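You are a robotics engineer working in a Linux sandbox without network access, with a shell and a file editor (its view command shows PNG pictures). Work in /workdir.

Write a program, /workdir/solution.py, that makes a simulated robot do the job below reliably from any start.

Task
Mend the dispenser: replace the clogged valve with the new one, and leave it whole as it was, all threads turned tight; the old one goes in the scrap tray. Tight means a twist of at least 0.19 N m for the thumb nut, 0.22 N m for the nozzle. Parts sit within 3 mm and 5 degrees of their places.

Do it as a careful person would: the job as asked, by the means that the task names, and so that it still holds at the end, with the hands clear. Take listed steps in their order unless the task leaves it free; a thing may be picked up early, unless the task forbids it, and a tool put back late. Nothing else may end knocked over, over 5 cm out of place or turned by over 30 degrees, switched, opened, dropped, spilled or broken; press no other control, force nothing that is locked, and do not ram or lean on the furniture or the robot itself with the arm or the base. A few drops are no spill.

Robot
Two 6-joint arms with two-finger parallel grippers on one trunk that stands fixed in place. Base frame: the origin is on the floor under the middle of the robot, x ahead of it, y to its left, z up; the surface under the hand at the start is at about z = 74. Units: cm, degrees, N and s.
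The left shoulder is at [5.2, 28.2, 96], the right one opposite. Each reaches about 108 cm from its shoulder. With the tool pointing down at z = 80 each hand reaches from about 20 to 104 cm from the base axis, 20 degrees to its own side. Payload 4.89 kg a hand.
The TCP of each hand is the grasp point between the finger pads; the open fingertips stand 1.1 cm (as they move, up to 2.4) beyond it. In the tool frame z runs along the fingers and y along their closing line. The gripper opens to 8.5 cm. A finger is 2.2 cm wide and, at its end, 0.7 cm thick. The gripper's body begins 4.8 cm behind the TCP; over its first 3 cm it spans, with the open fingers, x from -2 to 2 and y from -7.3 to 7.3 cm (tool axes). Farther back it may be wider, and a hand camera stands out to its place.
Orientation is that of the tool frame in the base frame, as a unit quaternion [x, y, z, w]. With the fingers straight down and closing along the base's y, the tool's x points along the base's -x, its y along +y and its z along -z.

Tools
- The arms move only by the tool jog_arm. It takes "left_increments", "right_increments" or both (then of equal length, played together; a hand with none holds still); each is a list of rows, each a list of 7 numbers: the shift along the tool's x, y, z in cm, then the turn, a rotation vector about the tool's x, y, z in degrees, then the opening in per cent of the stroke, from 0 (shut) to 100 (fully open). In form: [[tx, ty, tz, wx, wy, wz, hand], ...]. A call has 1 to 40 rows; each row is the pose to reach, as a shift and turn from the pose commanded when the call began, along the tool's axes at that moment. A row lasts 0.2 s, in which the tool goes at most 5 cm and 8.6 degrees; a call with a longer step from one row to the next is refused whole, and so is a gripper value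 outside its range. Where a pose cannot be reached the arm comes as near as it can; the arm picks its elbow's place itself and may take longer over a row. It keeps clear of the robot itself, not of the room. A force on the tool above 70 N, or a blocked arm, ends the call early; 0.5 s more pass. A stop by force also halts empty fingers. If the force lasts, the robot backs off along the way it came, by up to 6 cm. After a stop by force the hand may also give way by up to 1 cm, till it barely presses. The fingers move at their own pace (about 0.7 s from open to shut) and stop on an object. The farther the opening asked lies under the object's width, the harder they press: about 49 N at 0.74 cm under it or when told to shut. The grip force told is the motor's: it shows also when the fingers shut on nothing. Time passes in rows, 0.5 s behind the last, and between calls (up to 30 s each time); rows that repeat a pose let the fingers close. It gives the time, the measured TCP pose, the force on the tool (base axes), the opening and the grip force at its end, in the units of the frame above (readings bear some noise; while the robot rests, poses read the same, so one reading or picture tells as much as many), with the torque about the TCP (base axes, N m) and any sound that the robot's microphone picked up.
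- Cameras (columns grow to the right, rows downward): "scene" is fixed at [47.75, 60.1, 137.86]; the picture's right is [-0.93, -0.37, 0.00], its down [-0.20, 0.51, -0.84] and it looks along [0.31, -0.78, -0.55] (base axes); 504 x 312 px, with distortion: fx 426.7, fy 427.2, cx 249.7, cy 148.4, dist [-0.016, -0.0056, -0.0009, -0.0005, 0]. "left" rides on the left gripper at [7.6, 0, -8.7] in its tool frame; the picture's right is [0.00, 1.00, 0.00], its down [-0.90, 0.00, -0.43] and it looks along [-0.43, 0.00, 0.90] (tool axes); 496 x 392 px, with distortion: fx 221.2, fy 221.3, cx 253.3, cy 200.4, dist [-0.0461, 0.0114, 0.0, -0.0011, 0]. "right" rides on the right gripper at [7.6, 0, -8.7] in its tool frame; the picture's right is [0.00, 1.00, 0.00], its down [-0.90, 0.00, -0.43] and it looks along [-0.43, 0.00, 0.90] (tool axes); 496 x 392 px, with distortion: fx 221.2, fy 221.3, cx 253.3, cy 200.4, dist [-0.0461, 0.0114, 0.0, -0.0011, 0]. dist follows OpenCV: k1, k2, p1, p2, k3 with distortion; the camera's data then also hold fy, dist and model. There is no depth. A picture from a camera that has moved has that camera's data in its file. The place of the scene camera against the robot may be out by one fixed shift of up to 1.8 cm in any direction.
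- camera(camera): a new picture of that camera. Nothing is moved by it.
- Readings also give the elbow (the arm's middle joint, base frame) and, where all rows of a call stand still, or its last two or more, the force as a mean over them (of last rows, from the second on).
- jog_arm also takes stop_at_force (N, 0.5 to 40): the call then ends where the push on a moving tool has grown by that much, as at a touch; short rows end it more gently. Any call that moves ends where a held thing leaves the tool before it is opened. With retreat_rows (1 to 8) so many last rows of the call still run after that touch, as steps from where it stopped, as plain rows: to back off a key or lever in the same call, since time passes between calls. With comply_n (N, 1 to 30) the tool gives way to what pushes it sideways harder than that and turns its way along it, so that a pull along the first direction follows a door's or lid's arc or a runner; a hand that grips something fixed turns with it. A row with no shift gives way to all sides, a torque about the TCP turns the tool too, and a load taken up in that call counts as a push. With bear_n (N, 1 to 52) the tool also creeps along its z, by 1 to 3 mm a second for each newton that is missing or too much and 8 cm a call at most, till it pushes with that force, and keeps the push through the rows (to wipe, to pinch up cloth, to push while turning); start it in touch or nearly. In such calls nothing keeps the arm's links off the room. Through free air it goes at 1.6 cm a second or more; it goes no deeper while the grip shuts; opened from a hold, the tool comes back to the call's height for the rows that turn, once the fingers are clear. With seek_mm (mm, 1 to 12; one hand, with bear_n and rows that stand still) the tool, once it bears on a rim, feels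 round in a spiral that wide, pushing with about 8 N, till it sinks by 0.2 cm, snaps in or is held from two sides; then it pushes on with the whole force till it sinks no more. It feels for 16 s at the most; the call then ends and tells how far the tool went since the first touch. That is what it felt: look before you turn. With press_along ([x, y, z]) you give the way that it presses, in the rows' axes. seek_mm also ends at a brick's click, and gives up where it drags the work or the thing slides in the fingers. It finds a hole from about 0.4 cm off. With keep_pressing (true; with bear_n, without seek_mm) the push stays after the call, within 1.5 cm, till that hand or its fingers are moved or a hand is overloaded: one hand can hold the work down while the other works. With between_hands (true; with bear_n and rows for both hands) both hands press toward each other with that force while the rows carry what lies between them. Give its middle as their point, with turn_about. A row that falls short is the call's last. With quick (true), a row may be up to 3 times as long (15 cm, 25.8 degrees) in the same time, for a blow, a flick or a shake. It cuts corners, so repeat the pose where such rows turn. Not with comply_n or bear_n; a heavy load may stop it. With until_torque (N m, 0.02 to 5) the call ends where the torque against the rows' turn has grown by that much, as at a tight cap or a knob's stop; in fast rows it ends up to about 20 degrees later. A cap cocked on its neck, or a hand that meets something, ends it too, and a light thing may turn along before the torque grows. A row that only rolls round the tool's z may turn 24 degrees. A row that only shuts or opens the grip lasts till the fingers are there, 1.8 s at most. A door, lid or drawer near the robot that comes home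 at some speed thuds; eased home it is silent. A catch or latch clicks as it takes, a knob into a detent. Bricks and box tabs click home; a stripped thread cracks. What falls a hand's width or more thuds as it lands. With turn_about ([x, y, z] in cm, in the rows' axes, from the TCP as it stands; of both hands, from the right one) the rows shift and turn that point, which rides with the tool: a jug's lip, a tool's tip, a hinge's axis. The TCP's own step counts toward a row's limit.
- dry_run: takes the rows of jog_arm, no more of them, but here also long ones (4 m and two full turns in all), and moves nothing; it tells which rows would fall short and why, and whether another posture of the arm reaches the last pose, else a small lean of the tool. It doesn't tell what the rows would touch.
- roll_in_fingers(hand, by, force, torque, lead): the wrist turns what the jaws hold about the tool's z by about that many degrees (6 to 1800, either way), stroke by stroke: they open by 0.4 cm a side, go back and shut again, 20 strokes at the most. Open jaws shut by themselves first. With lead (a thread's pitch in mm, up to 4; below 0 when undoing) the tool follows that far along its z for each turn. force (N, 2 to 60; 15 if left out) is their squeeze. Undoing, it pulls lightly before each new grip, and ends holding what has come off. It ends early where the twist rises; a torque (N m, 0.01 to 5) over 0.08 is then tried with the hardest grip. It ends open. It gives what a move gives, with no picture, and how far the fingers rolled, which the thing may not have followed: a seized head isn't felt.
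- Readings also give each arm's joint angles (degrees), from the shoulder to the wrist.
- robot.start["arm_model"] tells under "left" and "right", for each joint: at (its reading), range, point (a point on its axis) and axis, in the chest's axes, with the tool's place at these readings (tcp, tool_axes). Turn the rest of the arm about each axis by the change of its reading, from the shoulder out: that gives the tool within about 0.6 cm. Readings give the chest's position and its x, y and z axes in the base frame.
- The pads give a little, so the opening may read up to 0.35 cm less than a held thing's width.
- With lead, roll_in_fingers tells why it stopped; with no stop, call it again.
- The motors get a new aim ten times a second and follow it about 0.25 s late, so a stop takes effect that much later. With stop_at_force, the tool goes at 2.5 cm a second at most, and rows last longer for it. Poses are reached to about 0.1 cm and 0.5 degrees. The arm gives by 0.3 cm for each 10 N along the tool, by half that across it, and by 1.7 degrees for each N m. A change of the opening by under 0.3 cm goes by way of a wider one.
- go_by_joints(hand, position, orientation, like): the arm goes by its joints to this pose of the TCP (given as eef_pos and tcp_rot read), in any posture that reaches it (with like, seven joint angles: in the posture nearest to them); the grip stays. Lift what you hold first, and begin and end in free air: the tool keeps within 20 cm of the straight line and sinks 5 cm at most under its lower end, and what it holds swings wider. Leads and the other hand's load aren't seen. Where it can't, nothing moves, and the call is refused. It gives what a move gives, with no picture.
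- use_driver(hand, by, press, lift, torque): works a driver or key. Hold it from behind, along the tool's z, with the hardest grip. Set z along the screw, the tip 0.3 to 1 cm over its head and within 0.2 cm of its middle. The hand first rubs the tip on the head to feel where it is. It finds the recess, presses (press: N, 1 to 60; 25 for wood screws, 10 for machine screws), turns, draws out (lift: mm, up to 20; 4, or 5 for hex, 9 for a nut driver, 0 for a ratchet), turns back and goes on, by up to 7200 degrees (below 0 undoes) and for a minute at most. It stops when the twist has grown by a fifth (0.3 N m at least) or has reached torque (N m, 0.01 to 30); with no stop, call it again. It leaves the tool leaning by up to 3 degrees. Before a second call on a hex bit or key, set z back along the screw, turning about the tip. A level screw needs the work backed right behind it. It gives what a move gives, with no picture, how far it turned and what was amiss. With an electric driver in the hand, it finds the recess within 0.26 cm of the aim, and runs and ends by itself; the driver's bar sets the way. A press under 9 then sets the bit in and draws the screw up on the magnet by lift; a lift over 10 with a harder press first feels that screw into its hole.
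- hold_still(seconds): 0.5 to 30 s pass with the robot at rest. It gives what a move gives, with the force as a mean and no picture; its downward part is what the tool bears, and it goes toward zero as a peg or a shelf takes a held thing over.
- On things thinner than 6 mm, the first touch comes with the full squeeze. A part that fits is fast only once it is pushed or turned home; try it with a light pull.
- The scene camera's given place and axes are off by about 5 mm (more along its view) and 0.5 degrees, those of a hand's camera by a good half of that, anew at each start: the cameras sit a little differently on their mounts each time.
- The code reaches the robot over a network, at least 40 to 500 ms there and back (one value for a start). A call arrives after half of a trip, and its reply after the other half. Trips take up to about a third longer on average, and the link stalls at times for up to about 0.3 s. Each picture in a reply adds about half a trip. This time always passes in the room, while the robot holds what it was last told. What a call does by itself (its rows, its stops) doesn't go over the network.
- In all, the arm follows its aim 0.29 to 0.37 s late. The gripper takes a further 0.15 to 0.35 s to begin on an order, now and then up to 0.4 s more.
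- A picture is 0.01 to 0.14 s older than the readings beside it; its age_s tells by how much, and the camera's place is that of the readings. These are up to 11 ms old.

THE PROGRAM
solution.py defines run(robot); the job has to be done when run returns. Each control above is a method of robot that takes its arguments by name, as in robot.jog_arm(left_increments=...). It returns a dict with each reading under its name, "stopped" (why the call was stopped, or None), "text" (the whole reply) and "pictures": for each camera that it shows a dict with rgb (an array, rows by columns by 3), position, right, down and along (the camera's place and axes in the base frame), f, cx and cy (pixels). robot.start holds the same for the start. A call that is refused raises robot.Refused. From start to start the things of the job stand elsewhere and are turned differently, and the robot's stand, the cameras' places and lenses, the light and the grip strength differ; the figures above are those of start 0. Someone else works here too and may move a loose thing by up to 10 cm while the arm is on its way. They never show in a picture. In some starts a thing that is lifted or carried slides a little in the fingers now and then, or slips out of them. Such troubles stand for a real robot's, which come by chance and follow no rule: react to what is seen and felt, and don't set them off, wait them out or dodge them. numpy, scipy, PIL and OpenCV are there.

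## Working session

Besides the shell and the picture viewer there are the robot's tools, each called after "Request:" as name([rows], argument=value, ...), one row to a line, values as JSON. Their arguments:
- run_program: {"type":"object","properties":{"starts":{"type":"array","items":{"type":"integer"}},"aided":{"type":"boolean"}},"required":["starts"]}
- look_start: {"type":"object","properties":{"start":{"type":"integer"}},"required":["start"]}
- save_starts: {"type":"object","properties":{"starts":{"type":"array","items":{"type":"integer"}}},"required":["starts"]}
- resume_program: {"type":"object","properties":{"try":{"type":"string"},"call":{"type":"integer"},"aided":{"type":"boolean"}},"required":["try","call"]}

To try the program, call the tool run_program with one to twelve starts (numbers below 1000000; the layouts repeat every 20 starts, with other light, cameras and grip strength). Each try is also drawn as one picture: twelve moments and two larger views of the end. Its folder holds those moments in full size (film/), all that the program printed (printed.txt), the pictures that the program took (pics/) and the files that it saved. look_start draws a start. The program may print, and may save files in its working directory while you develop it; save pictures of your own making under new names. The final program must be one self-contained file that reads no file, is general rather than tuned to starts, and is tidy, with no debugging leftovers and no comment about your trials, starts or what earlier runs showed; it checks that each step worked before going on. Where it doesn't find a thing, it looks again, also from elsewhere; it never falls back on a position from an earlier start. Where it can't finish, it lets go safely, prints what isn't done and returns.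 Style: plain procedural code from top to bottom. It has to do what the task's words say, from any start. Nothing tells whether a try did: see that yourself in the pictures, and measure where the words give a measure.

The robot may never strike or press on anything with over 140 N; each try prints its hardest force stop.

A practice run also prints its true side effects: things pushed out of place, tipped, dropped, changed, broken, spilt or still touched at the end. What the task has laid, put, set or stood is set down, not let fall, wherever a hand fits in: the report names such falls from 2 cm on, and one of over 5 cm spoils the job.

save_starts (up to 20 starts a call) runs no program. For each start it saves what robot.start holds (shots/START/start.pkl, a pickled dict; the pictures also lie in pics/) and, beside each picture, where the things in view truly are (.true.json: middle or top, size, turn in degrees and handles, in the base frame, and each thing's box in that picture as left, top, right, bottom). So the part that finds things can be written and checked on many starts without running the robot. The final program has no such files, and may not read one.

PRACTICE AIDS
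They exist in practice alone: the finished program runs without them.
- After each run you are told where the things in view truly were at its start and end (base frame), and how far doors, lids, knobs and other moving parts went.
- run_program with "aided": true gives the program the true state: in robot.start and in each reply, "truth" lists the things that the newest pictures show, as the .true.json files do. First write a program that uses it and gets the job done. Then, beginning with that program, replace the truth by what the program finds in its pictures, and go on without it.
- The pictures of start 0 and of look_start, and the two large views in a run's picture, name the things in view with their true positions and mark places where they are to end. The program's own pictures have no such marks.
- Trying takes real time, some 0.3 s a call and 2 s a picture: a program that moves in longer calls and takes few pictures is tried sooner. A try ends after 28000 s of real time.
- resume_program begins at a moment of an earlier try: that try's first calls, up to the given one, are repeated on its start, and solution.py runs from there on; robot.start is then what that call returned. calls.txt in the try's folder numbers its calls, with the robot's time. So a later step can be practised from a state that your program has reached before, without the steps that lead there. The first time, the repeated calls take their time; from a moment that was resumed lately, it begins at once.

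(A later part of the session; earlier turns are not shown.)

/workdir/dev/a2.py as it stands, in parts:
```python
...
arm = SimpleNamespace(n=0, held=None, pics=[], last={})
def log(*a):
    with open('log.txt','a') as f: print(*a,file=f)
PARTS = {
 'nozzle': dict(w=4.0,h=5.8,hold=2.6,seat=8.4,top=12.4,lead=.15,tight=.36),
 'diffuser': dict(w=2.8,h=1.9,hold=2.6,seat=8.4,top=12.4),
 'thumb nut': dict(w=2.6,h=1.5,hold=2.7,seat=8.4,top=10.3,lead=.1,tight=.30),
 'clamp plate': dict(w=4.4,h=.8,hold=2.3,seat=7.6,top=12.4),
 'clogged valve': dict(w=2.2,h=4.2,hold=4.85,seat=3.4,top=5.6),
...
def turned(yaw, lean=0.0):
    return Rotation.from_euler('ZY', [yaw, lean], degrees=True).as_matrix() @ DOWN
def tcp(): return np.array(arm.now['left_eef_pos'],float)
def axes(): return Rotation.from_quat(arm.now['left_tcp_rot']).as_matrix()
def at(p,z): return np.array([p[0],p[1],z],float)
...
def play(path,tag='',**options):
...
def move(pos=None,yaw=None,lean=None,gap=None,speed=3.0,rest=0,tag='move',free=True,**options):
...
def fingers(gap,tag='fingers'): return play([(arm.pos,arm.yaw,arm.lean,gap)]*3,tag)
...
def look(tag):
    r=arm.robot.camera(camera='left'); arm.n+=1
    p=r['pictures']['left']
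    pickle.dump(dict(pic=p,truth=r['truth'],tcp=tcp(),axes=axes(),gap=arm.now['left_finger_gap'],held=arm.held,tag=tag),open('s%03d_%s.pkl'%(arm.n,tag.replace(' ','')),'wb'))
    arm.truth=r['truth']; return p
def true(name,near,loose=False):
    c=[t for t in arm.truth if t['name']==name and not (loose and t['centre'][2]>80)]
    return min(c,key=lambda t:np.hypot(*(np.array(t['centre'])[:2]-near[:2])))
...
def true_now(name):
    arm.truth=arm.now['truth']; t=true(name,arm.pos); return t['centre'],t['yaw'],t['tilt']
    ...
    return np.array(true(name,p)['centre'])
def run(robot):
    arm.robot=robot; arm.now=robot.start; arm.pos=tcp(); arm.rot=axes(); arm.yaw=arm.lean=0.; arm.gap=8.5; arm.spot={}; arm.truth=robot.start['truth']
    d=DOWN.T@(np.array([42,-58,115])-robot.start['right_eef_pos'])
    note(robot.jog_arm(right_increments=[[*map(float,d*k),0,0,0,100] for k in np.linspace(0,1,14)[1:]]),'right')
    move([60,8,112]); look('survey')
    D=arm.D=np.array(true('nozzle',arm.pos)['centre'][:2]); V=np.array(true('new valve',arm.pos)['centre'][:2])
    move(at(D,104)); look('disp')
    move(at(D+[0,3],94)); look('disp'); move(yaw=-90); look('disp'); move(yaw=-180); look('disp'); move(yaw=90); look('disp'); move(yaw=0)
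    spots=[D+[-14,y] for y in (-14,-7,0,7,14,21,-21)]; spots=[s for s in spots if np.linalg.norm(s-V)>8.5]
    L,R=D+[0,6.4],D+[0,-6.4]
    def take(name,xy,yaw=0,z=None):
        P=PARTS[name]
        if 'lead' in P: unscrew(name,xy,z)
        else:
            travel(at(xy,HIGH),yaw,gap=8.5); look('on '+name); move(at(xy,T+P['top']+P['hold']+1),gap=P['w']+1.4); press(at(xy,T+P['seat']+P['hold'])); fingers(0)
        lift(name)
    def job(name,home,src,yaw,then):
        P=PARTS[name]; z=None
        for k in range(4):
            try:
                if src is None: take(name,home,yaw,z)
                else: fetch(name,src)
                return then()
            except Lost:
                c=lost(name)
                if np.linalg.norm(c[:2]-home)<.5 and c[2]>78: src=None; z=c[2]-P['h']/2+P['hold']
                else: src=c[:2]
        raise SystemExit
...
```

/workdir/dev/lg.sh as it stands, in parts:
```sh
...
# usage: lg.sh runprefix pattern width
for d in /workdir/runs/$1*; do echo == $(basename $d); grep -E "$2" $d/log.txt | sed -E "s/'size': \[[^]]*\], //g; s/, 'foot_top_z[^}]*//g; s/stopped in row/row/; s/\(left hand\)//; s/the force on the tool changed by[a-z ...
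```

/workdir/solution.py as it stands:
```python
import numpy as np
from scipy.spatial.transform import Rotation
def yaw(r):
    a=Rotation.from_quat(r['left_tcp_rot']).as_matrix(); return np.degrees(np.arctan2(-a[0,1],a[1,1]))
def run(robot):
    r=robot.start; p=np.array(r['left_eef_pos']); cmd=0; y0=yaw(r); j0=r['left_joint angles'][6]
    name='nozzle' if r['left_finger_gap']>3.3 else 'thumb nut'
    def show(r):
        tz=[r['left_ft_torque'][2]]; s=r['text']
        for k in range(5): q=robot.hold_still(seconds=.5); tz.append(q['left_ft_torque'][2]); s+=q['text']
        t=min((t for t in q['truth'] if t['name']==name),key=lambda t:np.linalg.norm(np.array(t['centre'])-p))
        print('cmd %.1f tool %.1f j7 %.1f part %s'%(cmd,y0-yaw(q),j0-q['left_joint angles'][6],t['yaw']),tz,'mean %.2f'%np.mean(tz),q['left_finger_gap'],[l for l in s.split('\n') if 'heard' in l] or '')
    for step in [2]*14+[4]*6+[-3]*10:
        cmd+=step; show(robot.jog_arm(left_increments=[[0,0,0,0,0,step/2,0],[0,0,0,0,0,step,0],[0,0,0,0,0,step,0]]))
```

```bash
cd /workdir; python3 - <<'E'
s=open('dev/a2.py').read()
s=s[:s.index('def run(robot)')]+'''
def run(robot):
    arm.robot=robot; arm.now=robot.start; arm.pos=tcp(); arm.rot=axes(); arm.yaw=arm.lean=0.; arm.gap=8.5; arm.spot={}; arm.truth=robot.start['truth']
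    move([60,8,112]); look('survey')
    D=arm.D=np.array(true('nozzle',arm.pos)['centre'][:2])
    def yaw(r):
        a=Rotation.from_quat(r['left_tcp_rot']).as_matrix(); return np.degrees(np.arctan2(-a[0,1],a[1,1]))
    for name,xy in (('nozzle',D),('thumb nut',D+[0,6.4])):
        P=PARTS[name]; z=T+P['seat']+P['hold']
        move(at(xy,HIGH),yaw=-90,gap=P['w']+1.4); look('x'); move(at(xy,z)); fingers(0)
        y0=yaw(arm.now); cmd=0; p=tcp()
        for step in [-3]*8+[-8]*2+[8]*2+[3]*(14 if name!='nozzle' else 18)+[-3]*8:
            cmd+=step; r=robot.jog_arm(left_increments=[[0,0,0,0,0,step/2,0],[0,0,0,0,0,step,0],[0,0,0,0,0,step,0]])
            tz=[r['left_ft_torque'][2]]; s=r['text']
            for k in range(4): q=robot.hold_still(seconds=.5); tz.append(q['left_ft_torque'][2]); s+=q['text']
            t=min((t for t in q['truth'] if t['name']==name),key=lambda t:np.linalg.norm(np.array(t['centre'])-p))
            log('X',name[:3],'cmd %.0f tool %.1f part %.0f'%(cmd,y0-yaw(q),-90-t['yaw']),tz,'%.2f'%np.mean(tz),q['left_finger_gap'],q['left_finger_force'],[l for l in s.split('\\n') if 'heard' in l] or '')
        arm.yaw=-90-cmd; arm.rot=turned(arm.yaw); fingers(P['w']+1.4); move(at(xy,HIGH))
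'''
open('solution.py','w').write(s)
E
```

```text
(no output)
```

Request:
run_program(starts=[4], aided=true)

```text
start 4: the program ran to its end; ended at 511 s after 375 calls; force stops 0; side effects: none; picture: runs/016_start4/film.png
truly, at the start (base frame, cm): water valve middle [73.0, 6.8, 79.5], turned -90.0 degrees; new valve middle [82.0, 18.3, 76.1], turned -61.0 degrees; clamp plate middle [73.0, 10.0, 82.0], turned -90.0 degrees; thumb nut middle [73.0, 16.4, 83.1], turned -90.0 degrees; thumb nut middle [73.0, 3.6, 83.1], turned -90.0 degrees; nozzle middle [73.0, 10.0, 85.3], turned -90.0 degrees; clogged valve middle [73.0, 13.2, 79.5], turned -90.0 degrees; scrap top [73.1, -8.5, 74.4], turned 80.0 degrees; brown plug middle [63.0, -33.1, 74.9], turned 0.0 degrees; green plug middle [56.5, -33.1, 74.9], turned 0.0 degrees; red plug middle [69.5, -33.1, 74.9], turned 0.0 degrees; yellow plug middle [76.0, -33.1, 74.9], turned 0.0 degrees; scrap tray middle [73.1, -8.5, 75.4], turned 80.0 degrees
truly, at the end (base frame, cm): water valve middle [73.0, 6.8, 79.5], turned -90.0 degrees; new valve middle [82.0, 18.3, 76.1], turned -61.0 degrees; clamp plate middle [73.0, 10.0, 82.0], turned -90.0 degrees; thumb nut middle [73.0, 16.4, 83.1], turned -82.0 degrees; thumb nut middle [73.0, 3.6, 83.1], turned -90.0 degrees; nozzle middle [73.0, 10.0, 85.3], turned -81.0 degrees; clogged valve middle [73.0, 13.2, 79.5], turned -90.0 degrees; scrap top [73.1, -8.5, 74.4], turned 80.0 degrees; scrap tray middle [73.1, -8.5, 75.4], turned 80.0 degrees; leaflet middle [103.9, 11.7, 87.3], turned -98.0 degrees; brown plug middle [63.0, -33.1, 74.9], turned 0.0 degrees; green plug middle [56.5, -33.1, 74.9], turned 0.0 degrees; red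 plug middle [69.5, -33.1, 74.9], turned 0.0 degrees; yellow plug middle [76.0, -33.1, 74.9], turned 0.0 degrees
```

```bash
cd /workdir; grep '^X' runs/016_start4/log.txt | cut -c3-
```

```text
noz cmd -3 tool -2.6 part -3 [0.0, 0.07, -0.02, 0.01, 0.02] 0.02 4.01 45.4 
noz cmd -6 tool -5.8 part -6 [-0.04, 0.02, 0.0, -0.01, -0.01] -0.01 4.01 45.4 
noz cmd -9 tool -8.8 part -9 [0.01, -0.05, -0.08, -0.03, 0.03] -0.02 4.01 45.3 
noz cmd -12 tool -11.6 part -12 [-0.02, -0.03, 0.04, -0.04, 0.02] -0.01 4.01 45.4 
noz cmd -15 tool -14.6 part -15 [0.0, 0.0, -0.03, 0.0, 0.03] 0.00 4.01 45.7 
noz cmd -18 tool -18.0 part -18 [-0.06, -0.02, -0.08, 0.02, 0.03] -0.02 4.01 45.2 
noz cmd -21 tool -20.8 part -20 [-0.05, 0.03, -0.01, 0.04, 0.05] 0.01 4.01 45.2 
noz cmd -24 tool -23.8 part -23 [-0.04, -0.02, 0.0, 0.05, -0.01] -0.00 4.01 45.4 
noz cmd -32 tool -31.7 part -31 [-0.02, 0.01, 0.02, 0.06, 0.05] 0.02 4.01 44.8 
noz cmd -40 tool -39.9 part -39 [-0.01, 0.0, 0.02, 0.01, -0.01] 0.00 4.01 45.6 
noz cmd -32 tool -31.9 part -31 [0.0, -0.02, -0.01, 0.03, 0.05] 0.01 4.01 45.2 
noz cmd -24 tool -23.8 part -23 [0.02, 0.07, 0.01, 0.02, 0.04] 0.03 4.01 44.9 
noz cmd -21 tool -20.9 part -20 [-0.01, 0.0, 0.05, 0.01, 0.0] 0.01 4.01 44.5 
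noz cmd -18 tool -18.1 part -17 [0.04, 0.03, 0.02, 0.06, 0.05] 0.04 4.01 45.1 
noz cmd -15 tool -15.1 part -14 [0.0, 0.03, 0.02, 0.02, 0.02] 0.02 4.01 45.1 
noz cmd -12 tool -12.0 part -11 [0.06, 0.06, 0.03, 0.05, 0.02] 0.04 4.01 45.3 
noz cmd -9 tool -9.1 part -8 [0.05, 0.03, 0.06, 0.02, 0.07] 0.05 4.01 45.5 
noz cmd -6 tool -5.8 part -4 [0.0, 0.0, 0.02, -0.01, 0.01] 0.00 4.01 45.0 
noz cmd -3 tool -2.8 part -1 [0.04, 0.03, -0.01, -0.03, 0.0] 0.01 4.01 45.4 
noz cmd 0 tool 0.1 part 2 [0.16, 0.11, -0.02, 0.04, 0.07] 0.07 4.01 45.0 
noz cmd 3 tool 2.8 part 4 [0.19, 0.09, 0.04, 0.07, 0.05] 0.09 4.01 45.3 
noz cmd 6 tool 6.1 part 7 [0.28, 0.15, 0.13, 0.11, 0.06] 0.15 4.01 45.2 
noz cmd 9 tool 8.9 part 10 [0.44, 0.25, 0.24, 0.14, 0.08] 0.23 4.01 45.4 
noz cmd 12 tool 11.9 part 12 [0.57, 0.34, 0.25, 0.23, 0.15] 0.31 4.01 45.5 
noz cmd 15 tool 15.0 part 12 [0.37, 0.28, 0.1, 0.04, 0.08] 0.17 4.01 45.3 
noz cmd 18 tool 18.1 part 12 [0.35, 0.28, 0.14, 0.01, 0.04] 0.16 3.96 44.6 
noz cmd 21 tool 21.1 part 12 [0.27, 0.13, 0.07, -0.02, -0.1] 0.07 3.96 43.1 
noz cmd 24 tool 24.4 part 12 [0.06, -0.13, -0.23, -0.11, -0.23] -0.13 3.91 42.0 
noz cmd 27 tool 27.0 part 12 [0.46, 0.2, 0.19, 0.04, 0.19] 0.22 3.86 40.8 
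noz cmd 30 tool 29.9 part 14 [0.56, 0.47, 0.15, 0.34, 0.14] 0.33 3.86 41.1 
noz cmd 27 tool 27.2 part 12 [-0.4, -0.25, -0.14, -0.16, 0.04] -0.18 3.84 41.0 
noz cmd 24 tool 24.1 part 9 [-0.21, -0.15, -0.09, -0.13, 0.02] -0.11 3.86 40.6 
noz cmd 21 tool 21.4 part 7 [-0.15, -0.18, -0.13, -0.09, 0.02] -0.11 3.86 40.8 
noz cmd 18 tool 18.3 part 4 [-0.14, -0.13, -0.06, -0.09, -0.13] -0.11 3.86 40.1 
noz cmd 15 tool 15.1 part 1 [0.08, 0.06, -0.05, -0.09, -0.1] -0.02 3.86 40.3 
noz cmd 12 tool 12.1 part -3 [-0.05, 0.04, -0.03, 0.02, 0.01] -0.00 3.86 40.8 
noz cmd 9 tool 9.4 part -5 [-0.05, -0.03, 0.04, 0.05, 0.0] 0.00 3.86 40.7 
noz cmd 6 tool 6.2 part -9 [0.02, -0.04, 0.03, 0.0, 0.01] 0.00 3.86 40.9 
thu cmd -3 tool -2.9 part -3 [-0.07, -0.06, -0.04, -0.02, 0.0] -0.04 2.6 45.8 
thu cmd -6 tool -6.0 part -6 [-0.03, 0.03, -0.03, 0.0, -0.02] -0.01 2.6 46.1 
thu cmd -9 tool -9.1 part -9 [-0.05, -0.05, 0.02, 0.07, -0.01] -0.00 2.6 45.6 
thu cmd -12 tool -11.8 part -12 [-0.02, -0.03, 0.01, 0.01, -0.02] -0.01 2.6 45.9 
thu cmd -15 tool -14.8 part -15 [-0.02, -0.06, -0.04, 0.0, -0.02] -0.03 2.6 46.0 
thu cmd -18 tool -17.8 part -18 [-0.01, 0.04, 0.0, 0.01, 0.01] 0.01 2.6 46.3 
thu cmd -21 tool -21.0 part -21 [-0.03, 0.03, 0.07, 0.03, 0.01] 0.02 2.6 46.1 
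thu cmd -24 tool -23.9 part -24 [0.0, -0.04, -0.02, 0.01, -0.04] -0.02 2.6 45.7 
thu cmd -32 tool -31.8 part -31 [-0.02, 0.0, -0.01, 0.01, 0.01] -0.00 2.6 45.5 
thu cmd -40 tool -40.1 part -40 [-0.05, -0.03, -0.02, 0.0, 0.01] -0.02 2.6 46.2 
thu cmd -32 tool -32.2 part -32 [0.07, 0.01, -0.04, -0.06, 0.01] -0.00 2.6 45.6 
thu cmd -24 tool -24.3 part -24 [0.04, 0.02, 0.02, 0.04, 0.06] 0.04 2.6 45.6 
thu cmd -21 tool -21.3 part -21 [0.05, 0.05, 0.02, 0.04, 0.01] 0.03 2.6 46.2 
thu cmd -18 tool -18.2 part -18 [0.06, 0.03, 0.04, 0.04, 0.04] 0.04 2.6 46.3 
thu cmd -15 tool -15.0 part -14 [0.07, -0.02, -0.02, 0.03, -0.02] 0.01 2.6 45.4 
thu cmd -12 tool -11.9 part -11 [0.05, 0.03, 0.03, -0.01, 0.01] 0.02 2.6 45.3 
thu cmd -9 tool -9.1 part -8 [0.03, 0.0, 0.02, 0.05, 0.03] 0.03 2.6 45.8 
thu cmd -6 tool -6.2 part -6 [0.06, 0.03, 0.05, 0.05, 0.03] 0.04 2.6 45.6 
thu cmd -3 tool -3.2 part -3 [0.07, 0.02, 0.03, 0.03, 0.02] 0.03 2.6 45.6 
thu cmd 0 tool 0.0 part 1 [0.04, 0.04, 0.07, 0.02, 0.01] 0.04 2.6 46.1 
thu cmd 3 tool 2.8 part 3 [0.05, 0.02, 0.05, 0.06, 0.03] 0.04 2.6 45.3 
thu cmd 6 tool 5.9 part 6 [0.08, 0.03, 0.03, 0.07, 0.02] 0.05 2.6 45.4 
thu cmd 9 tool 8.8 part 9 [0.13, 0.09, 0.02, 0.04, 0.03] 0.06 2.6 45.8 
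thu cmd 12 tool 11.8 part 12 [0.18, 0.08, 0.08, 0.07, 0.08] 0.10 2.6 45.5 
thu cmd 15 tool 15.0 part 15 [0.19, 0.12, 0.1, 0.05, 0.01] 0.09 2.6 45.7 
thu cmd 18 tool 17.8 part 15 [0.19, 0.11, 0.05, 0.06, 0.06] 0.09 2.6 45.9 
thu cmd 15 tool 15.0 part 12 [-0.16, -0.09, -0.02, -0.02, -0.03] -0.06 2.6 45.7 
thu cmd 12 tool 12.2 part 10 [-0.11, -0.05, -0.01, -0.05, -0.01] -0.05 2.6 45.6 
thu cmd 9 tool 8.9 part 7 [-0.11, -0.01, -0.04, -0.01, -0.01] -0.04 2.6 45.8 
thu cmd 6 tool 6.2 part 4 [-0.06, -0.03, -0.04, -0.04, -0.02] -0.04 2.6 45.6 
thu cmd 3 tool 3.1 part 1 [-0.04, -0.01, -0.03, -0.02, -0.02] -0.02 2.6 45.9 
thu cmd 0 tool 0.3 part -2 [-0.02, -0.07, -0.05, -0.04, -0.02] -0.04 2.6 45.2 
thu cmd -3 tool -3.0 part -5 [-0.03, -0.04, -0.05, -0.04, -0.03] -0.04 2.6 45.5 
thu cmd -6 tool -5.8 part -8 [-0.06, 0.0, -0.03, -0.01, 0.0] -0.02 2.6 45.1 
```

```bash
cd /workdir; python3 - <<'E'
s=open('dev/a2.py').read()
s=s[:s.index('def run(robot)')]+'''
def run(robot):
    arm.robot=robot; arm.now=robot.start; arm.pos=tcp(); arm.rot=axes(); arm.yaw=arm.lean=0.; arm.gap=8.5; arm.spot={}; arm.truth=robot.start['truth']
    move([60,8,112]); look('survey')
    D=arm.D=np.array(true('nozzle',arm.pos)['centre'][:2])
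    for name,xy in (('thumb nut',D+[0,6.4]),('nozzle',D)):
        P=PARTS[name]; z=T+P['seat']+P['hold']
        move(at(xy,HIGH),yaw=0,gap=P['w']+1.4); look('x'); move(at(xy,z))
        def show(tag,r):
            log('X',name[:3],tag,'tool %.0f part %.0f'%(arm.yaw,-90-true_now(name)[1]),r['left_ft_torque'][2],r['left_finger_gap'],r['left_finger_force'],(r['stopped'] or '')[:30],[l for l in r['text'].split('\\n') if 'heard' in l] or '')
        def turn(by,step,**o):
            a=arm.yaw; n=int(round(abs(by)/step)); return play([(arm.pos,a-by*k/n,0,arm.gap) for k in range(1,n+1)],'t',**o)
        for tq in (.1,.15,.2,.25,.3,.35,.4):
            fingers(0); turn(-25,5); fingers(P['w']+1); move(yaw=0,free=False); show('start',fingers(0))
            show('until %.2f'%tq,turn(40,1,until_torque=tq)); show('  opened',fingers(P['w']+1))
        for step in (1.5,4,15):
            fingers(0); turn(-25,5); fingers(P['w']+1); move(yaw=0,free=False); show('start',fingers(0))
            show('slip %.1f'%step,turn(60,step)); show('  more',turn(45,step)); show('  opened',fingers(P['w']+1))
        move(at(xy,HIGH))
'''
open('solution.py','w').write(s)
E
```

```text
(no output)
```

Request:
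run_program(starts=[0,6], aided=true)

```text
start 0: the program ran to its end; ended at 397 s after 157 calls; force stops 0; side effects: none; picture: runs/017_start0/film.png
truly, at the start (base frame, cm): new valve middle [93.3, 17.1, 76.1], turned 40.0 degrees; clamp plate middle [73.0, 0.0, 82.0], turned -90.0 degrees; thumb nut middle [73.0, 6.4, 83.1], turned -90.0 degrees; thumb nut middle [73.0, -6.4, 83.1], turned -90.0 degrees; nozzle middle [73.0, 0.0, 85.3], turned -90.0 degrees; scrap top [82.8, -15.6, 74.4], turned -55.0 degrees; brown plug middle [63.0, -43.1, 74.9], turned 0.0 degrees; red plug middle [69.5, -43.1, 74.9], turned 0.0 degrees; green plug middle [56.5, -43.1, 74.9], turned 0.0 degrees; yellow plug middle [76.0, -43.1, 74.9], turned 0.0 degrees; scrap tray middle [82.8, -15.6, 75.4], turned -55.0 degrees
truly, at the end (base frame, cm): new valve middle [93.3, 17.1, 76.1], turned 40.0 degrees; clamp plate middle [73.0, 0.0, 82.0], turned -90.0 degrees; thumb nut middle [73.0, 6.4, 83.1], turned -121.0 degrees; thumb nut middle [73.0, -6.4, 83.1], turned -90.0 degrees; nozzle middle [73.0, 0.0, 85.3], turned -114.0 degrees; scrap top [82.8, -15.6, 74.4], turned -55.0 degrees; scrap tray middle [82.8, -15.6, 75.4], turned -55.0 degrees; leaflet middle [104.1, -10.0, 87.3], turned -99.0 degrees; brown plug middle [63.0, -43.1, 74.9], turned 0.0 degrees; red plug middle [69.5, -43.1, 74.9], turned 0.0 degrees; green plug middle [56.5, -43.1, 74.9], turned 0.0 degrees; yellow plug middle [76.0, -43.1, 74.9], turned 0.0 degrees

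start 6: the program ran to its end; ended at 399 s after 157 calls; force stops 0; side effects: none; picture: runs/017_start6/film.png
truly, at the start (base frame, cm): new valve middle [77.2, -4.7, 76.1], turned -179.0 degrees; clamp plate middle [68.0, 5.0, 82.0], turned -90.0 degrees; thumb nut middle [68.0, 11.4, 83.1], turned -90.0 degrees; thumb nut middle [68.0, -1.4, 83.1], turned -90.0 degrees; nozzle middle [68.0, 5.0, 85.3], turned -90.0 degrees; scrap top [73.3, -19.1, 74.4], turned -96.0 degrees; brown plug middle [58.0, -38.1, 74.9], turned 0.0 degrees; green plug middle [51.5, -38.1, 74.9], turned 0.0 degrees; red plug middle [64.5, -38.1, 74.9], turned 0.0 degrees; scrap tray middle [73.3, -19.1, 75.4], turned -96.0 degrees; yellow plug middle [71.0, -38.1, 74.9], turned 0.0 degrees
truly, at the end (base frame, cm): new valve middle [77.2, -4.7, 76.1], turned -179.0 degrees; clamp plate middle [68.0, 5.0, 82.0], turned -90.0 degrees; thumb nut middle [68.0, 11.4, 83.1], turned -119.0 degrees; thumb nut middle [68.0, -1.4, 83.1], turned -90.0 degrees; nozzle middle [68.0, 5.0, 85.3], turned -112.0 degrees; scrap top [73.3, -19.1, 74.4], turned -96.0 degrees; scrap tray middle [73.3, -19.1, 75.4], turned -96.0 degrees; leaflet middle [95.7, -5.3, 87.3], turned -88.0 degrees; brown plug middle [58.0, -38.1, 74.9], turned 0.0 degrees; green plug middle [51.5, -38.1, 74.9], turned 0.0 degrees; red plug middle [64.5, -38.1, 74.9], turned 0.0 degrees; yellow plug middle [71.0, -38.1, 74.9], turned 0.0 degrees
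```

```bash
cd /workdir; paste <(grep '^X' runs/017_start0/log.txt | cut -c3- | sed 's/stopped in//; s/(left.*//' | awk '{printf "%-70s\n",$0}') <(grep '^X' runs/017_start6/log.txt | cut -c3- | sed 's/stopped in//; s/(left.*//'); grep -h heard runs/017*/log.txt | head
```

```text
thu start tool 0 part -24 0.03 2.56 49.0                              	thu start tool 0 part -25 0.01 2.6 38.5  
thu until 0.10 tool -28 part 4 -0.09 2.56 48.8  row 29                	thu until 0.10 tool -28 part 3 -0.06 2.6 38.6  row 29 
thu   opened tool -28 part 4 0.02 3.65 0.1                            	thu   opened tool -28 part 3 -0.04 3.57 0.1  
thu start tool 0 part -21 0.0 2.58 49.1                               	thu start tool 0 part -22 0.01 2.58 38.8  
thu until 0.15 tool -29 part 9 -0.01 2.58 49.0  row 30                	thu until 0.15 tool -30 part 9 -0.04 2.58 38.8  row 31 
thu   opened tool -29 part 9 0.02 3.64 0.0                            	thu   opened tool -30 part 9 0.02 3.65 0.0  
thu start tool 0 part -14 0.02 2.51 48.7                              	thu start tool 0 part -14 0.0 2.5 38.8  
thu until 0.20 tool -27 part 12 -0.1 2.51 48.9  row 28                	thu until 0.20 tool -25 part 11 -0.07 2.5 38.7  row 27 
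thu   opened tool -27 part 12 -0.01 3.59 0.0                          	thu   opened tool -25 part 11 0.0 3.66 0.0  
thu start tool 0 part -13 -0.01 2.53 48.9                             	thu start tool 0 part -14 -0.02 2.53 38.8  
thu until 0.25 tool -28 part 14 -0.02 2.53 49.3  row 30               	thu until 0.25 tool -29 part 14 -0.24 2.53 39.2  row 31 
thu   opened tool -28 part 14 0.01 3.6 0.0                            	thu   opened tool -29 part 14 -0.01 3.62 0.0  
thu start tool 0 part -11 0.01 2.55 48.9                              	thu start tool 0 part -11 -0.01 2.55 38.4  
thu until 0.30 tool -32 part 17 -0.04 2.53 48.5  row 34               	thu until 0.30 tool -32 part 17 -0.09 2.55 39.1  row 34 
thu   opened tool -32 part 17 -0.02 3.6 0.1                           	thu   opened tool -32 part 17 0.02 3.62 0.0  
thu start tool 0 part -8 -0.02 2.57 48.8                              	thu start tool 0 part -8 -0.01 2.55 38.6  
thu until 0.35 tool -36 part 20 -0.16 2.53 48.7  row 38               	thu until 0.35 tool -36 part 20 -0.21 2.51 38.6  row 38 
thu   opened tool -36 part 20 0.0 3.59 0.0                            	thu   opened tool -36 part 20 0.03 3.64 0.0  
thu start tool 0 part -4 -0.01 2.61 49.1                              	thu start tool 0 part -4 0.02 2.6 38.4  
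thu until 0.40 tool -38 part 22 0.01 2.5 48.4  row 40                 	thu until 0.40 tool -40 part 22 0.02 2.52 38.8  row 40 
thu   opened tool -38 part 22 -0.02 3.62 0.0                          	thu   opened tool -40 part 22 0.0 3.67 0.0  
thu start tool 0 part -1 0.0 2.6 48.5                                 	thu start tool 0 part 0 0.0 2.59 38.6  
thu slip 1.5 tool -60 part 29 0.24 2.6 48.3                           	thu slip 1.5 tool -60 part 27 0.24 2.59 39.3  
thu   more tool -105 part 30 0.22 2.52 48.8                           	thu   more tool -105 part 28 0.25 2.52 39.3  
thu   opened tool -105 part 30 -0.01 3.59 0.1                         	thu   opened tool -105 part 28 -0.02 3.65 0.1  
thu start tool 0 part 8 0.02 2.53 49.4                                	thu start tool 0 part 7 0.07 2.55 39.0  
thu slip 4.0 tool -60 part 29 0.26 2.59 48.6                          	thu slip 4.0 tool -60 part 27 0.29 2.62 38.8  
thu   more tool -105 part 30 0.23 2.53 48.8                           	thu   more tool -105 part 28 0.31 2.55 38.7  
thu   opened tool -105 part 30 -0.02 3.59 0.0                         	thu   opened tool -105 part 28 0.0 3.65 0.0  
thu start tool 0 part 8 0.11 2.56 49.3                                	thu start tool 0 part 7 0.06 2.53 38.3  
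thu slip 15.0 tool -60 part 31 0.28 2.6 48.7                          	thu slip 15.0 tool -60 part 28 0.3 2.62 38.9  
thu   more tool -105 part 31 0.18 2.51 48.9                           	thu   more tool -105 part 29 0.28 2.54 38.6  
thu   opened tool -105 part 31 0.04 3.62 0.0                          	thu   opened tool -105 part 29 0.03 3.66 0.1  
noz start tool 0 part -22 0.04 3.97 47.8                              	noz start tool 0 part -25 -0.07 3.98 38.5  
noz until 0.10 tool -24 part 3 -0.08 3.97 47.4  row 25                	noz until 0.10 tool -27 part 3 0.07 3.98 38.9  row 28 
noz   opened tool -24 part 3 0.02 5.03 0.0                            	noz   opened tool -27 part 3 -0.02 5.09 0.0  
noz start tool 0 part -22 0.01 3.96 47.5                              	noz start tool 0 part -22 0.01 3.94 38.9  
noz until 0.15 tool -26 part 4 0.15 3.96 47.7  row 27                 	noz until 0.15 tool -26 part 4 -0.14 3.94 38.9  row 27 
noz   opened tool -26 part 4 -0.01 5.03 0.0                           	noz   opened tool -26 part 4 0.03 5.06 0.1  
noz start tool 0 part -20 0.04 3.94 48.8                              	noz start tool 0 part -20 0.05 3.91 38.5  
noz until 0.20 tool -25 part 6 -0.02 3.94 47.4  row 26                	noz until 0.20 tool -25 part 6 0.0 3.91 38.5  row 27 
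noz   opened tool -25 part 6 -0.02 5.0 0.1                            	noz   opened tool -25 part 6 0.0 5.04 0.0  
noz start tool 0 part -18 -0.03 3.88 48.5                             	noz start tool 0 part -18 -0.01 3.91 38.6  
noz until 0.25 tool -26 part 9 0.17 3.88 48.8  row 28                 	noz until 0.25 tool -25 part 7 -0.26 3.85 38.3  row 27 
noz   opened tool -26 part 9 -0.03 4.98 0.0                           	noz   opened tool -25 part 7 -0.01 4.99 0.1  
noz start tool 0 part -16 0.01 3.9 47.6                               	noz start tool 0 part -17 -0.01 3.86 38.7  
noz until 0.30 tool -24 part 9 -0.04 3.9 47.9  row 26                 	noz until 0.30 tool -26 part 10 0.1 3.86 39.0  row 29 
noz   opened tool -24 part 9 0.0 4.97 0.0                             	noz   opened tool -26 part 10 0.01 5.0 0.1  
noz start tool 0 part -16 -0.02 3.91 47.6                             	noz start tool 0 part -15 -0.03 3.89 38.5  
noz until 0.35 tool -26 part 10 0.09 3.91 48.3  row 28                	noz until 0.35 tool -26 part 10 -0.3 3.84 38.2  row 28 
noz   opened tool -26 part 10 0.01 4.96 0.0                           	noz   opened tool -26 part 10 0.01 5.0 0.1  
noz start tool 0 part -15 0.0 3.87 47.9                               	noz start tool 0 part -14 -0.01 3.89 38.8  
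noz until 0.40 tool -26 part 10 0.2 3.87 47.7  row 28                 	noz until 0.40 tool -26 part 11 -0.39 3.84 38.5  row 29 
noz   opened tool -26 part 10 0.01 4.98 0.0                           	noz   opened tool -26 part 11 0.01 4.95 0.0  
noz start tool 0 part -14 -0.01 3.86 48.5                             	noz start tool 0 part -14 -0.01 3.86 38.7  
noz slip 1.5 tool -60 part 22 0.28 3.96 48.7                          	noz slip 1.5 tool -60 part 21 0.37 3.96 38.3  
noz   more tool -105 part 23 0.84 3.91 48.7                           	noz   more tool -105 part 21 0.78 3.96 38.9  
noz   opened tool -105 part 23 -0.02 4.98 0.0                         	noz   opened tool -105 part 21 0.02 5.04 0.1  
noz start tool 0 part 7 -0.03 3.92 47.9                               	noz start tool 0 part 21 0.03 3.98 38.6  
noz slip 4.0 tool -60 part 22 0.23 3.92 47.9                          	noz slip 4.0 tool -60 part 21 0.36 3.98 38.8  
noz   more tool -105 part 22 0.48 3.92 47.6                           	noz   more tool -105 part 22 0.8 3.98 37.9  
noz   opened tool -105 part 22 0.0 5.05 0.1                           	noz   opened tool -105 part 22 0.01 5.03 0.1  
noz start tool 0 part 6 -0.04 3.97 48.4                               	noz start tool 0 part 22 -0.02 3.95 38.3  
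noz slip 15.0 tool -60 part 24 0.36 3.97 49.2                         	noz slip 15.0 tool -60 part 22 0.39 3.95 38.6  
noz   more tool -105 part 24 0.94 3.91 46.3                           	noz   more tool -105 part 22 0.82 3.95 37.6  
noz   opened tool -105 part 24 -0.02 5.0 0.0                          	noz   opened tool -105 part 22 0.01 5.04 0.0  
```

```bash
cd /workdir; cat > dev/pk.py <<'E'
# usage: pk.py out cols scale [crop=x0,y0,x1,y1] files...   (pictures turned 180 deg)
import sys,pickle,cv2,numpy as np
out,cols,sc=sys.argv[1],int(sys.argv[2]),float(sys.argv[3]); fs=sys.argv[4:]; crop=None
if fs[0].startswith('crop='): crop=list(map(int,fs[0][5:].split(','))); fs=fs[1:]
ims=[]
for f in fs:
    i=pickle.load(open(f,'rb'))['pic']['rgb'][::-1,::-1,::-1]
    if crop: i=i[crop[1]:crop[3],crop[0]:crop[2]]
    i=cv2.resize(np.ascontiguousarray(i),None,fx=sc,fy=sc,interpolation=cv2.INTER_CUBIC)
    cv2.putText(i,f.split('/')[-2].split('start')[-1]+' '+f.split('/')[-1][:-4],(3,14),0,0.45,(0,255,255),1); ims.append(i)
while len(ims)%cols: ims.append(ims[0]*0)
cv2.imwrite(out,np.vstack([np.hstack(ims[i:i+cols]) for i in range(0,len(ims),cols)]))
E
python3 dev/pk.py /tmp/m.png 4 0.9 $(for s in 0 1 2 4 6 7 8 9 10 11 12; do ls runs/014_start$s/*survey.pkl | sed -n 2p; done) runs/014_start13/s003_survey.pkl $(ls runs/014_start0/*lost*.pkl | tail -2) $(ls runs/014_start9/*lost*.pkl | tail -2)
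```

```text
(no output)
```

View /tmp/m.png

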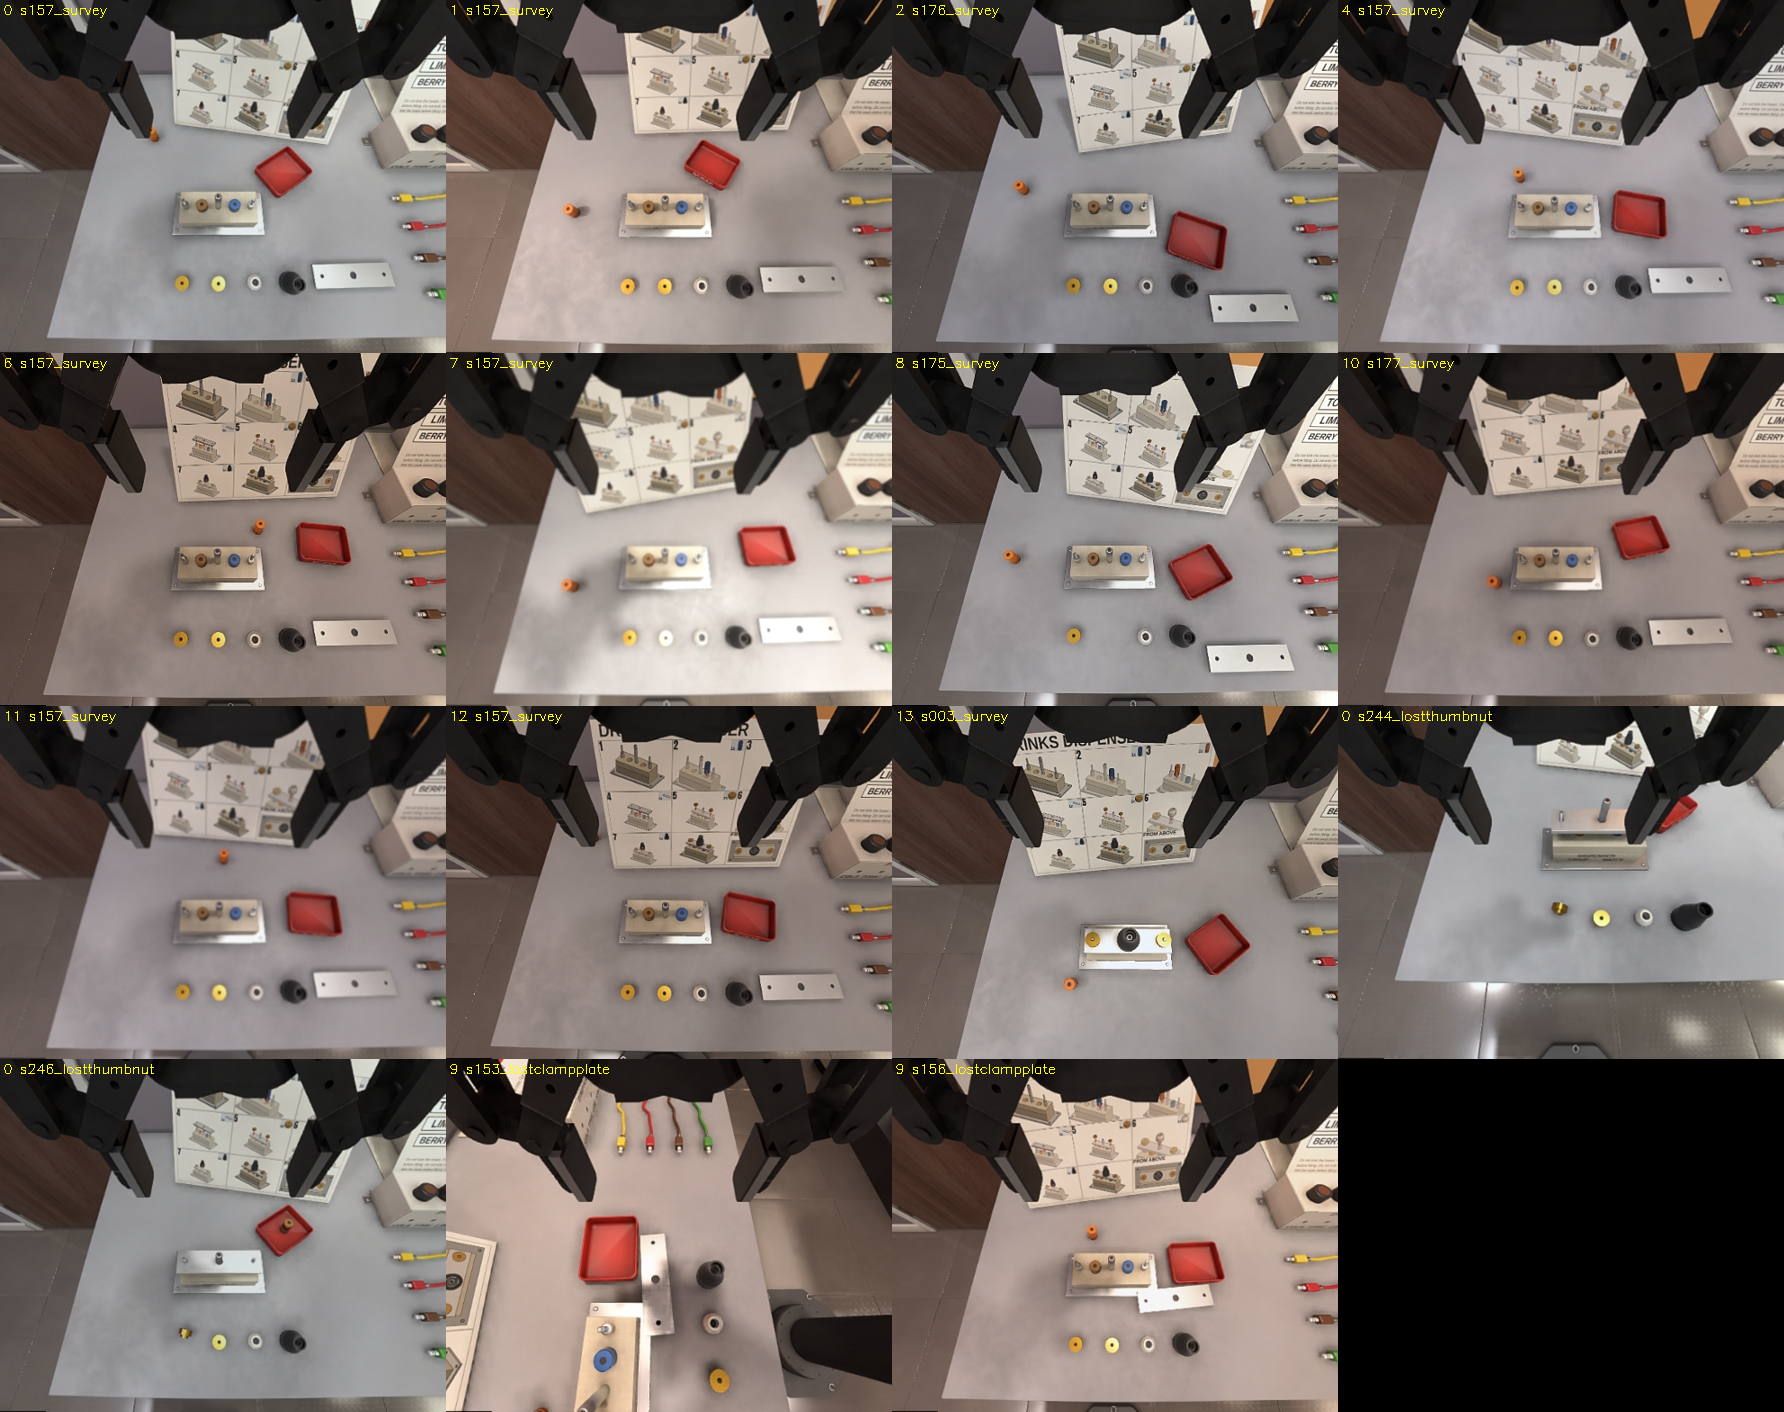

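```bash
cd /workdir; r=runs/014_start; python3 dev/pk.py /tmp/m.png 7 1.8 crop=178,20,318,220 $(for s in 12 7 9; do ls ${r}$s/*held*.pkl | head -7; done) ; python3 dev/pk.py /tmp/m2.png 2 6 crop=200,195,340,260 $(ls ${r}0/*lost*.pkl | sed -n 2p) ; ls ${r}0/*lost*
```

```text
runs/014_start0/s240_lostthumbnut.pkl
runs/014_start0/s244_lostthumbnut.pkl
runs/014_start0/s246_lostthumbnut.pkl
```

View /tmp/m.png

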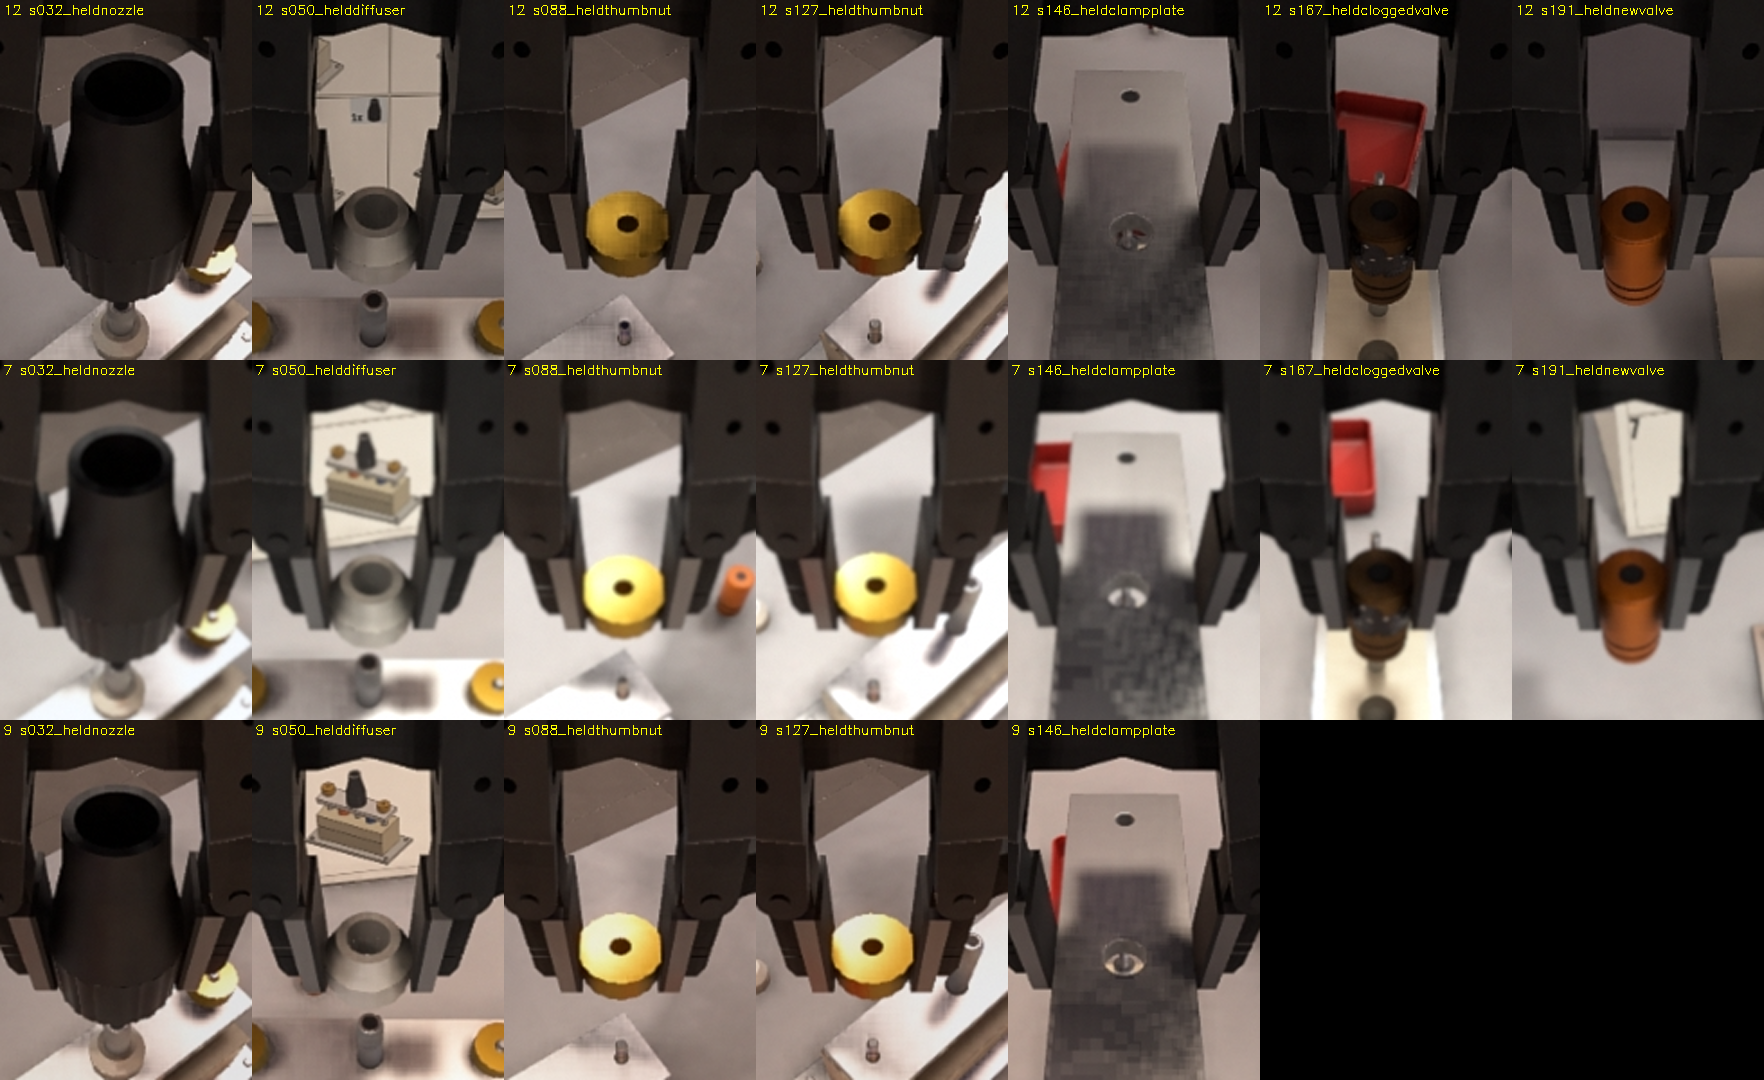

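View /tmp/m2.png

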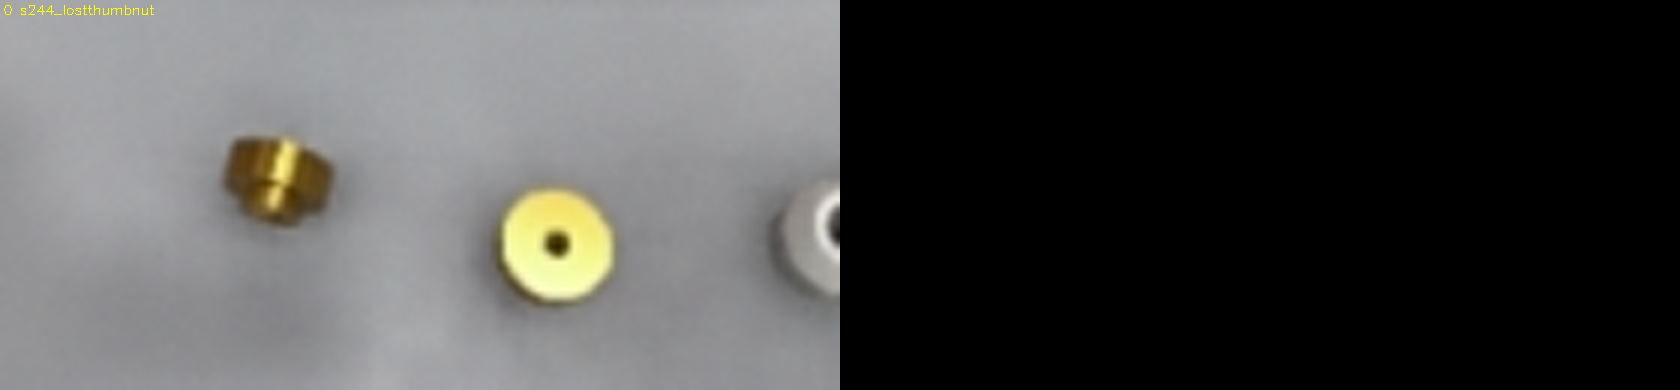

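```bash
cd /workdir; python3 - <<'E'
import pickle,glob,numpy as np
d=pickle.load(open('runs/014_start12/s003_survey.pkl','rb')); print({k:v for k,v in d['pic'].items() if k!='rgb'})
for f in sorted(glob.glob('runs/014_start12/s*.pkl')):
    d=pickle.load(open(f,'rb')); t=[t for t in d['truth'] if t['name']=='leaflet']
    if t:
        c=(t[0]['centre'],t[0]['yaw'],t[0]['tilt'])
        if c!=globals().get('pc'): print(f[-30:],c,d['tcp'])
        pc=c
print([f.split('/')[-1][:-4] for f in sorted(glob.glob('runs/014_start11/s*.pkl'))])
E
```

```text
{'position': array([ 52.47,   8.04, 120.72]), 'right': array([-5.e-04,  1.e+00,  3.e-04]), 'down': array([9.034e-01, 4.000e-04, 4.288e-01]), 'along': array([ 4.288e-01,  5.000e-04, -9.034e-01]), 'f': 221.2, 'cx': 253.3, 'cy': 200.4, 'fy': 221.3, 'dist': array([-0.0461,  0.0114,  0.    , -0.0011,  0.    ]), 'model': 'radial', 'age_s': 0.034}
ns/014_start12/s003_survey.pkl ([81.3, -7.8, 87.3], -88.0, 0) [ 60.07   7.9  112.  ]
_start12/s184_nearnewvalve.pkl ([81.5, -8.2, 87.3], -89.0, 0) [80.62 19.51 83.74]
['s003_survey', 's005_disp', 's007_disp', 's009_disp', 's011_disp', 's013_disp', 's016_onnozzle', 's032_heldnozzle', 's035_carrynozzle', 's041_laidnozzle', 's043_ondiffuser', 's050_helddiffuser', 's052_carrydiffuser', 's058_laiddiffuser', 's060_onthumbnut', 's088_heldthumbnut', 's091_carrythumbnut', 's097_laidthumbnut', 's099_onthumbnut', 's127_heldthumbnut', 's130_carrythumbnut', 's136_laidthumbnut', 's139_onclampplate', 's146_heldclampplate', 's148_carryclampplate', 's154_laidclampplate', 's157_survey', 's160_oncloggedvalve', 's167_heldcloggedvalve', 's170_tray', 's173_tray', 's179_scrapped', 's182_findnewvalve', 's184_nearnewvalve', 's191_heldnewvalve', 's194_overnewvalve', 's196_abovenewvalve', 's201_fittednewvalve', 's204_findclampplate',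 's207_nearclampplate', 's214_heldclampplate', 's216_overclampplate', 's218_aboveclampplate', 's223_fittedclampplate', 's226_findthumbnut', 's228_nearthumbnut', 's235_heldthumbnut', 's238_overthumbnut', 's240_abovethumbnut', 's260_fittedthumbnut', 's262_findthumbnut', 's264_nearthumbnut', 's271_heldthumbnut', 's274_overthumbnut', 's276_abovethumbnut', 's304_fittedthumbnut', 's306_finddiffuser', 's308_neardiffuser', 's315_helddiffuser', 's317_overdiffuser', 's319_abovediffuser', 's324_fitteddiffuser', 's326_findnozzle', 's328_nearnozzle', 's335_heldnozzle', 's338_overnozzle', 's340_abovenozzle', 's356_fittednozzle', 's358_survey']
```

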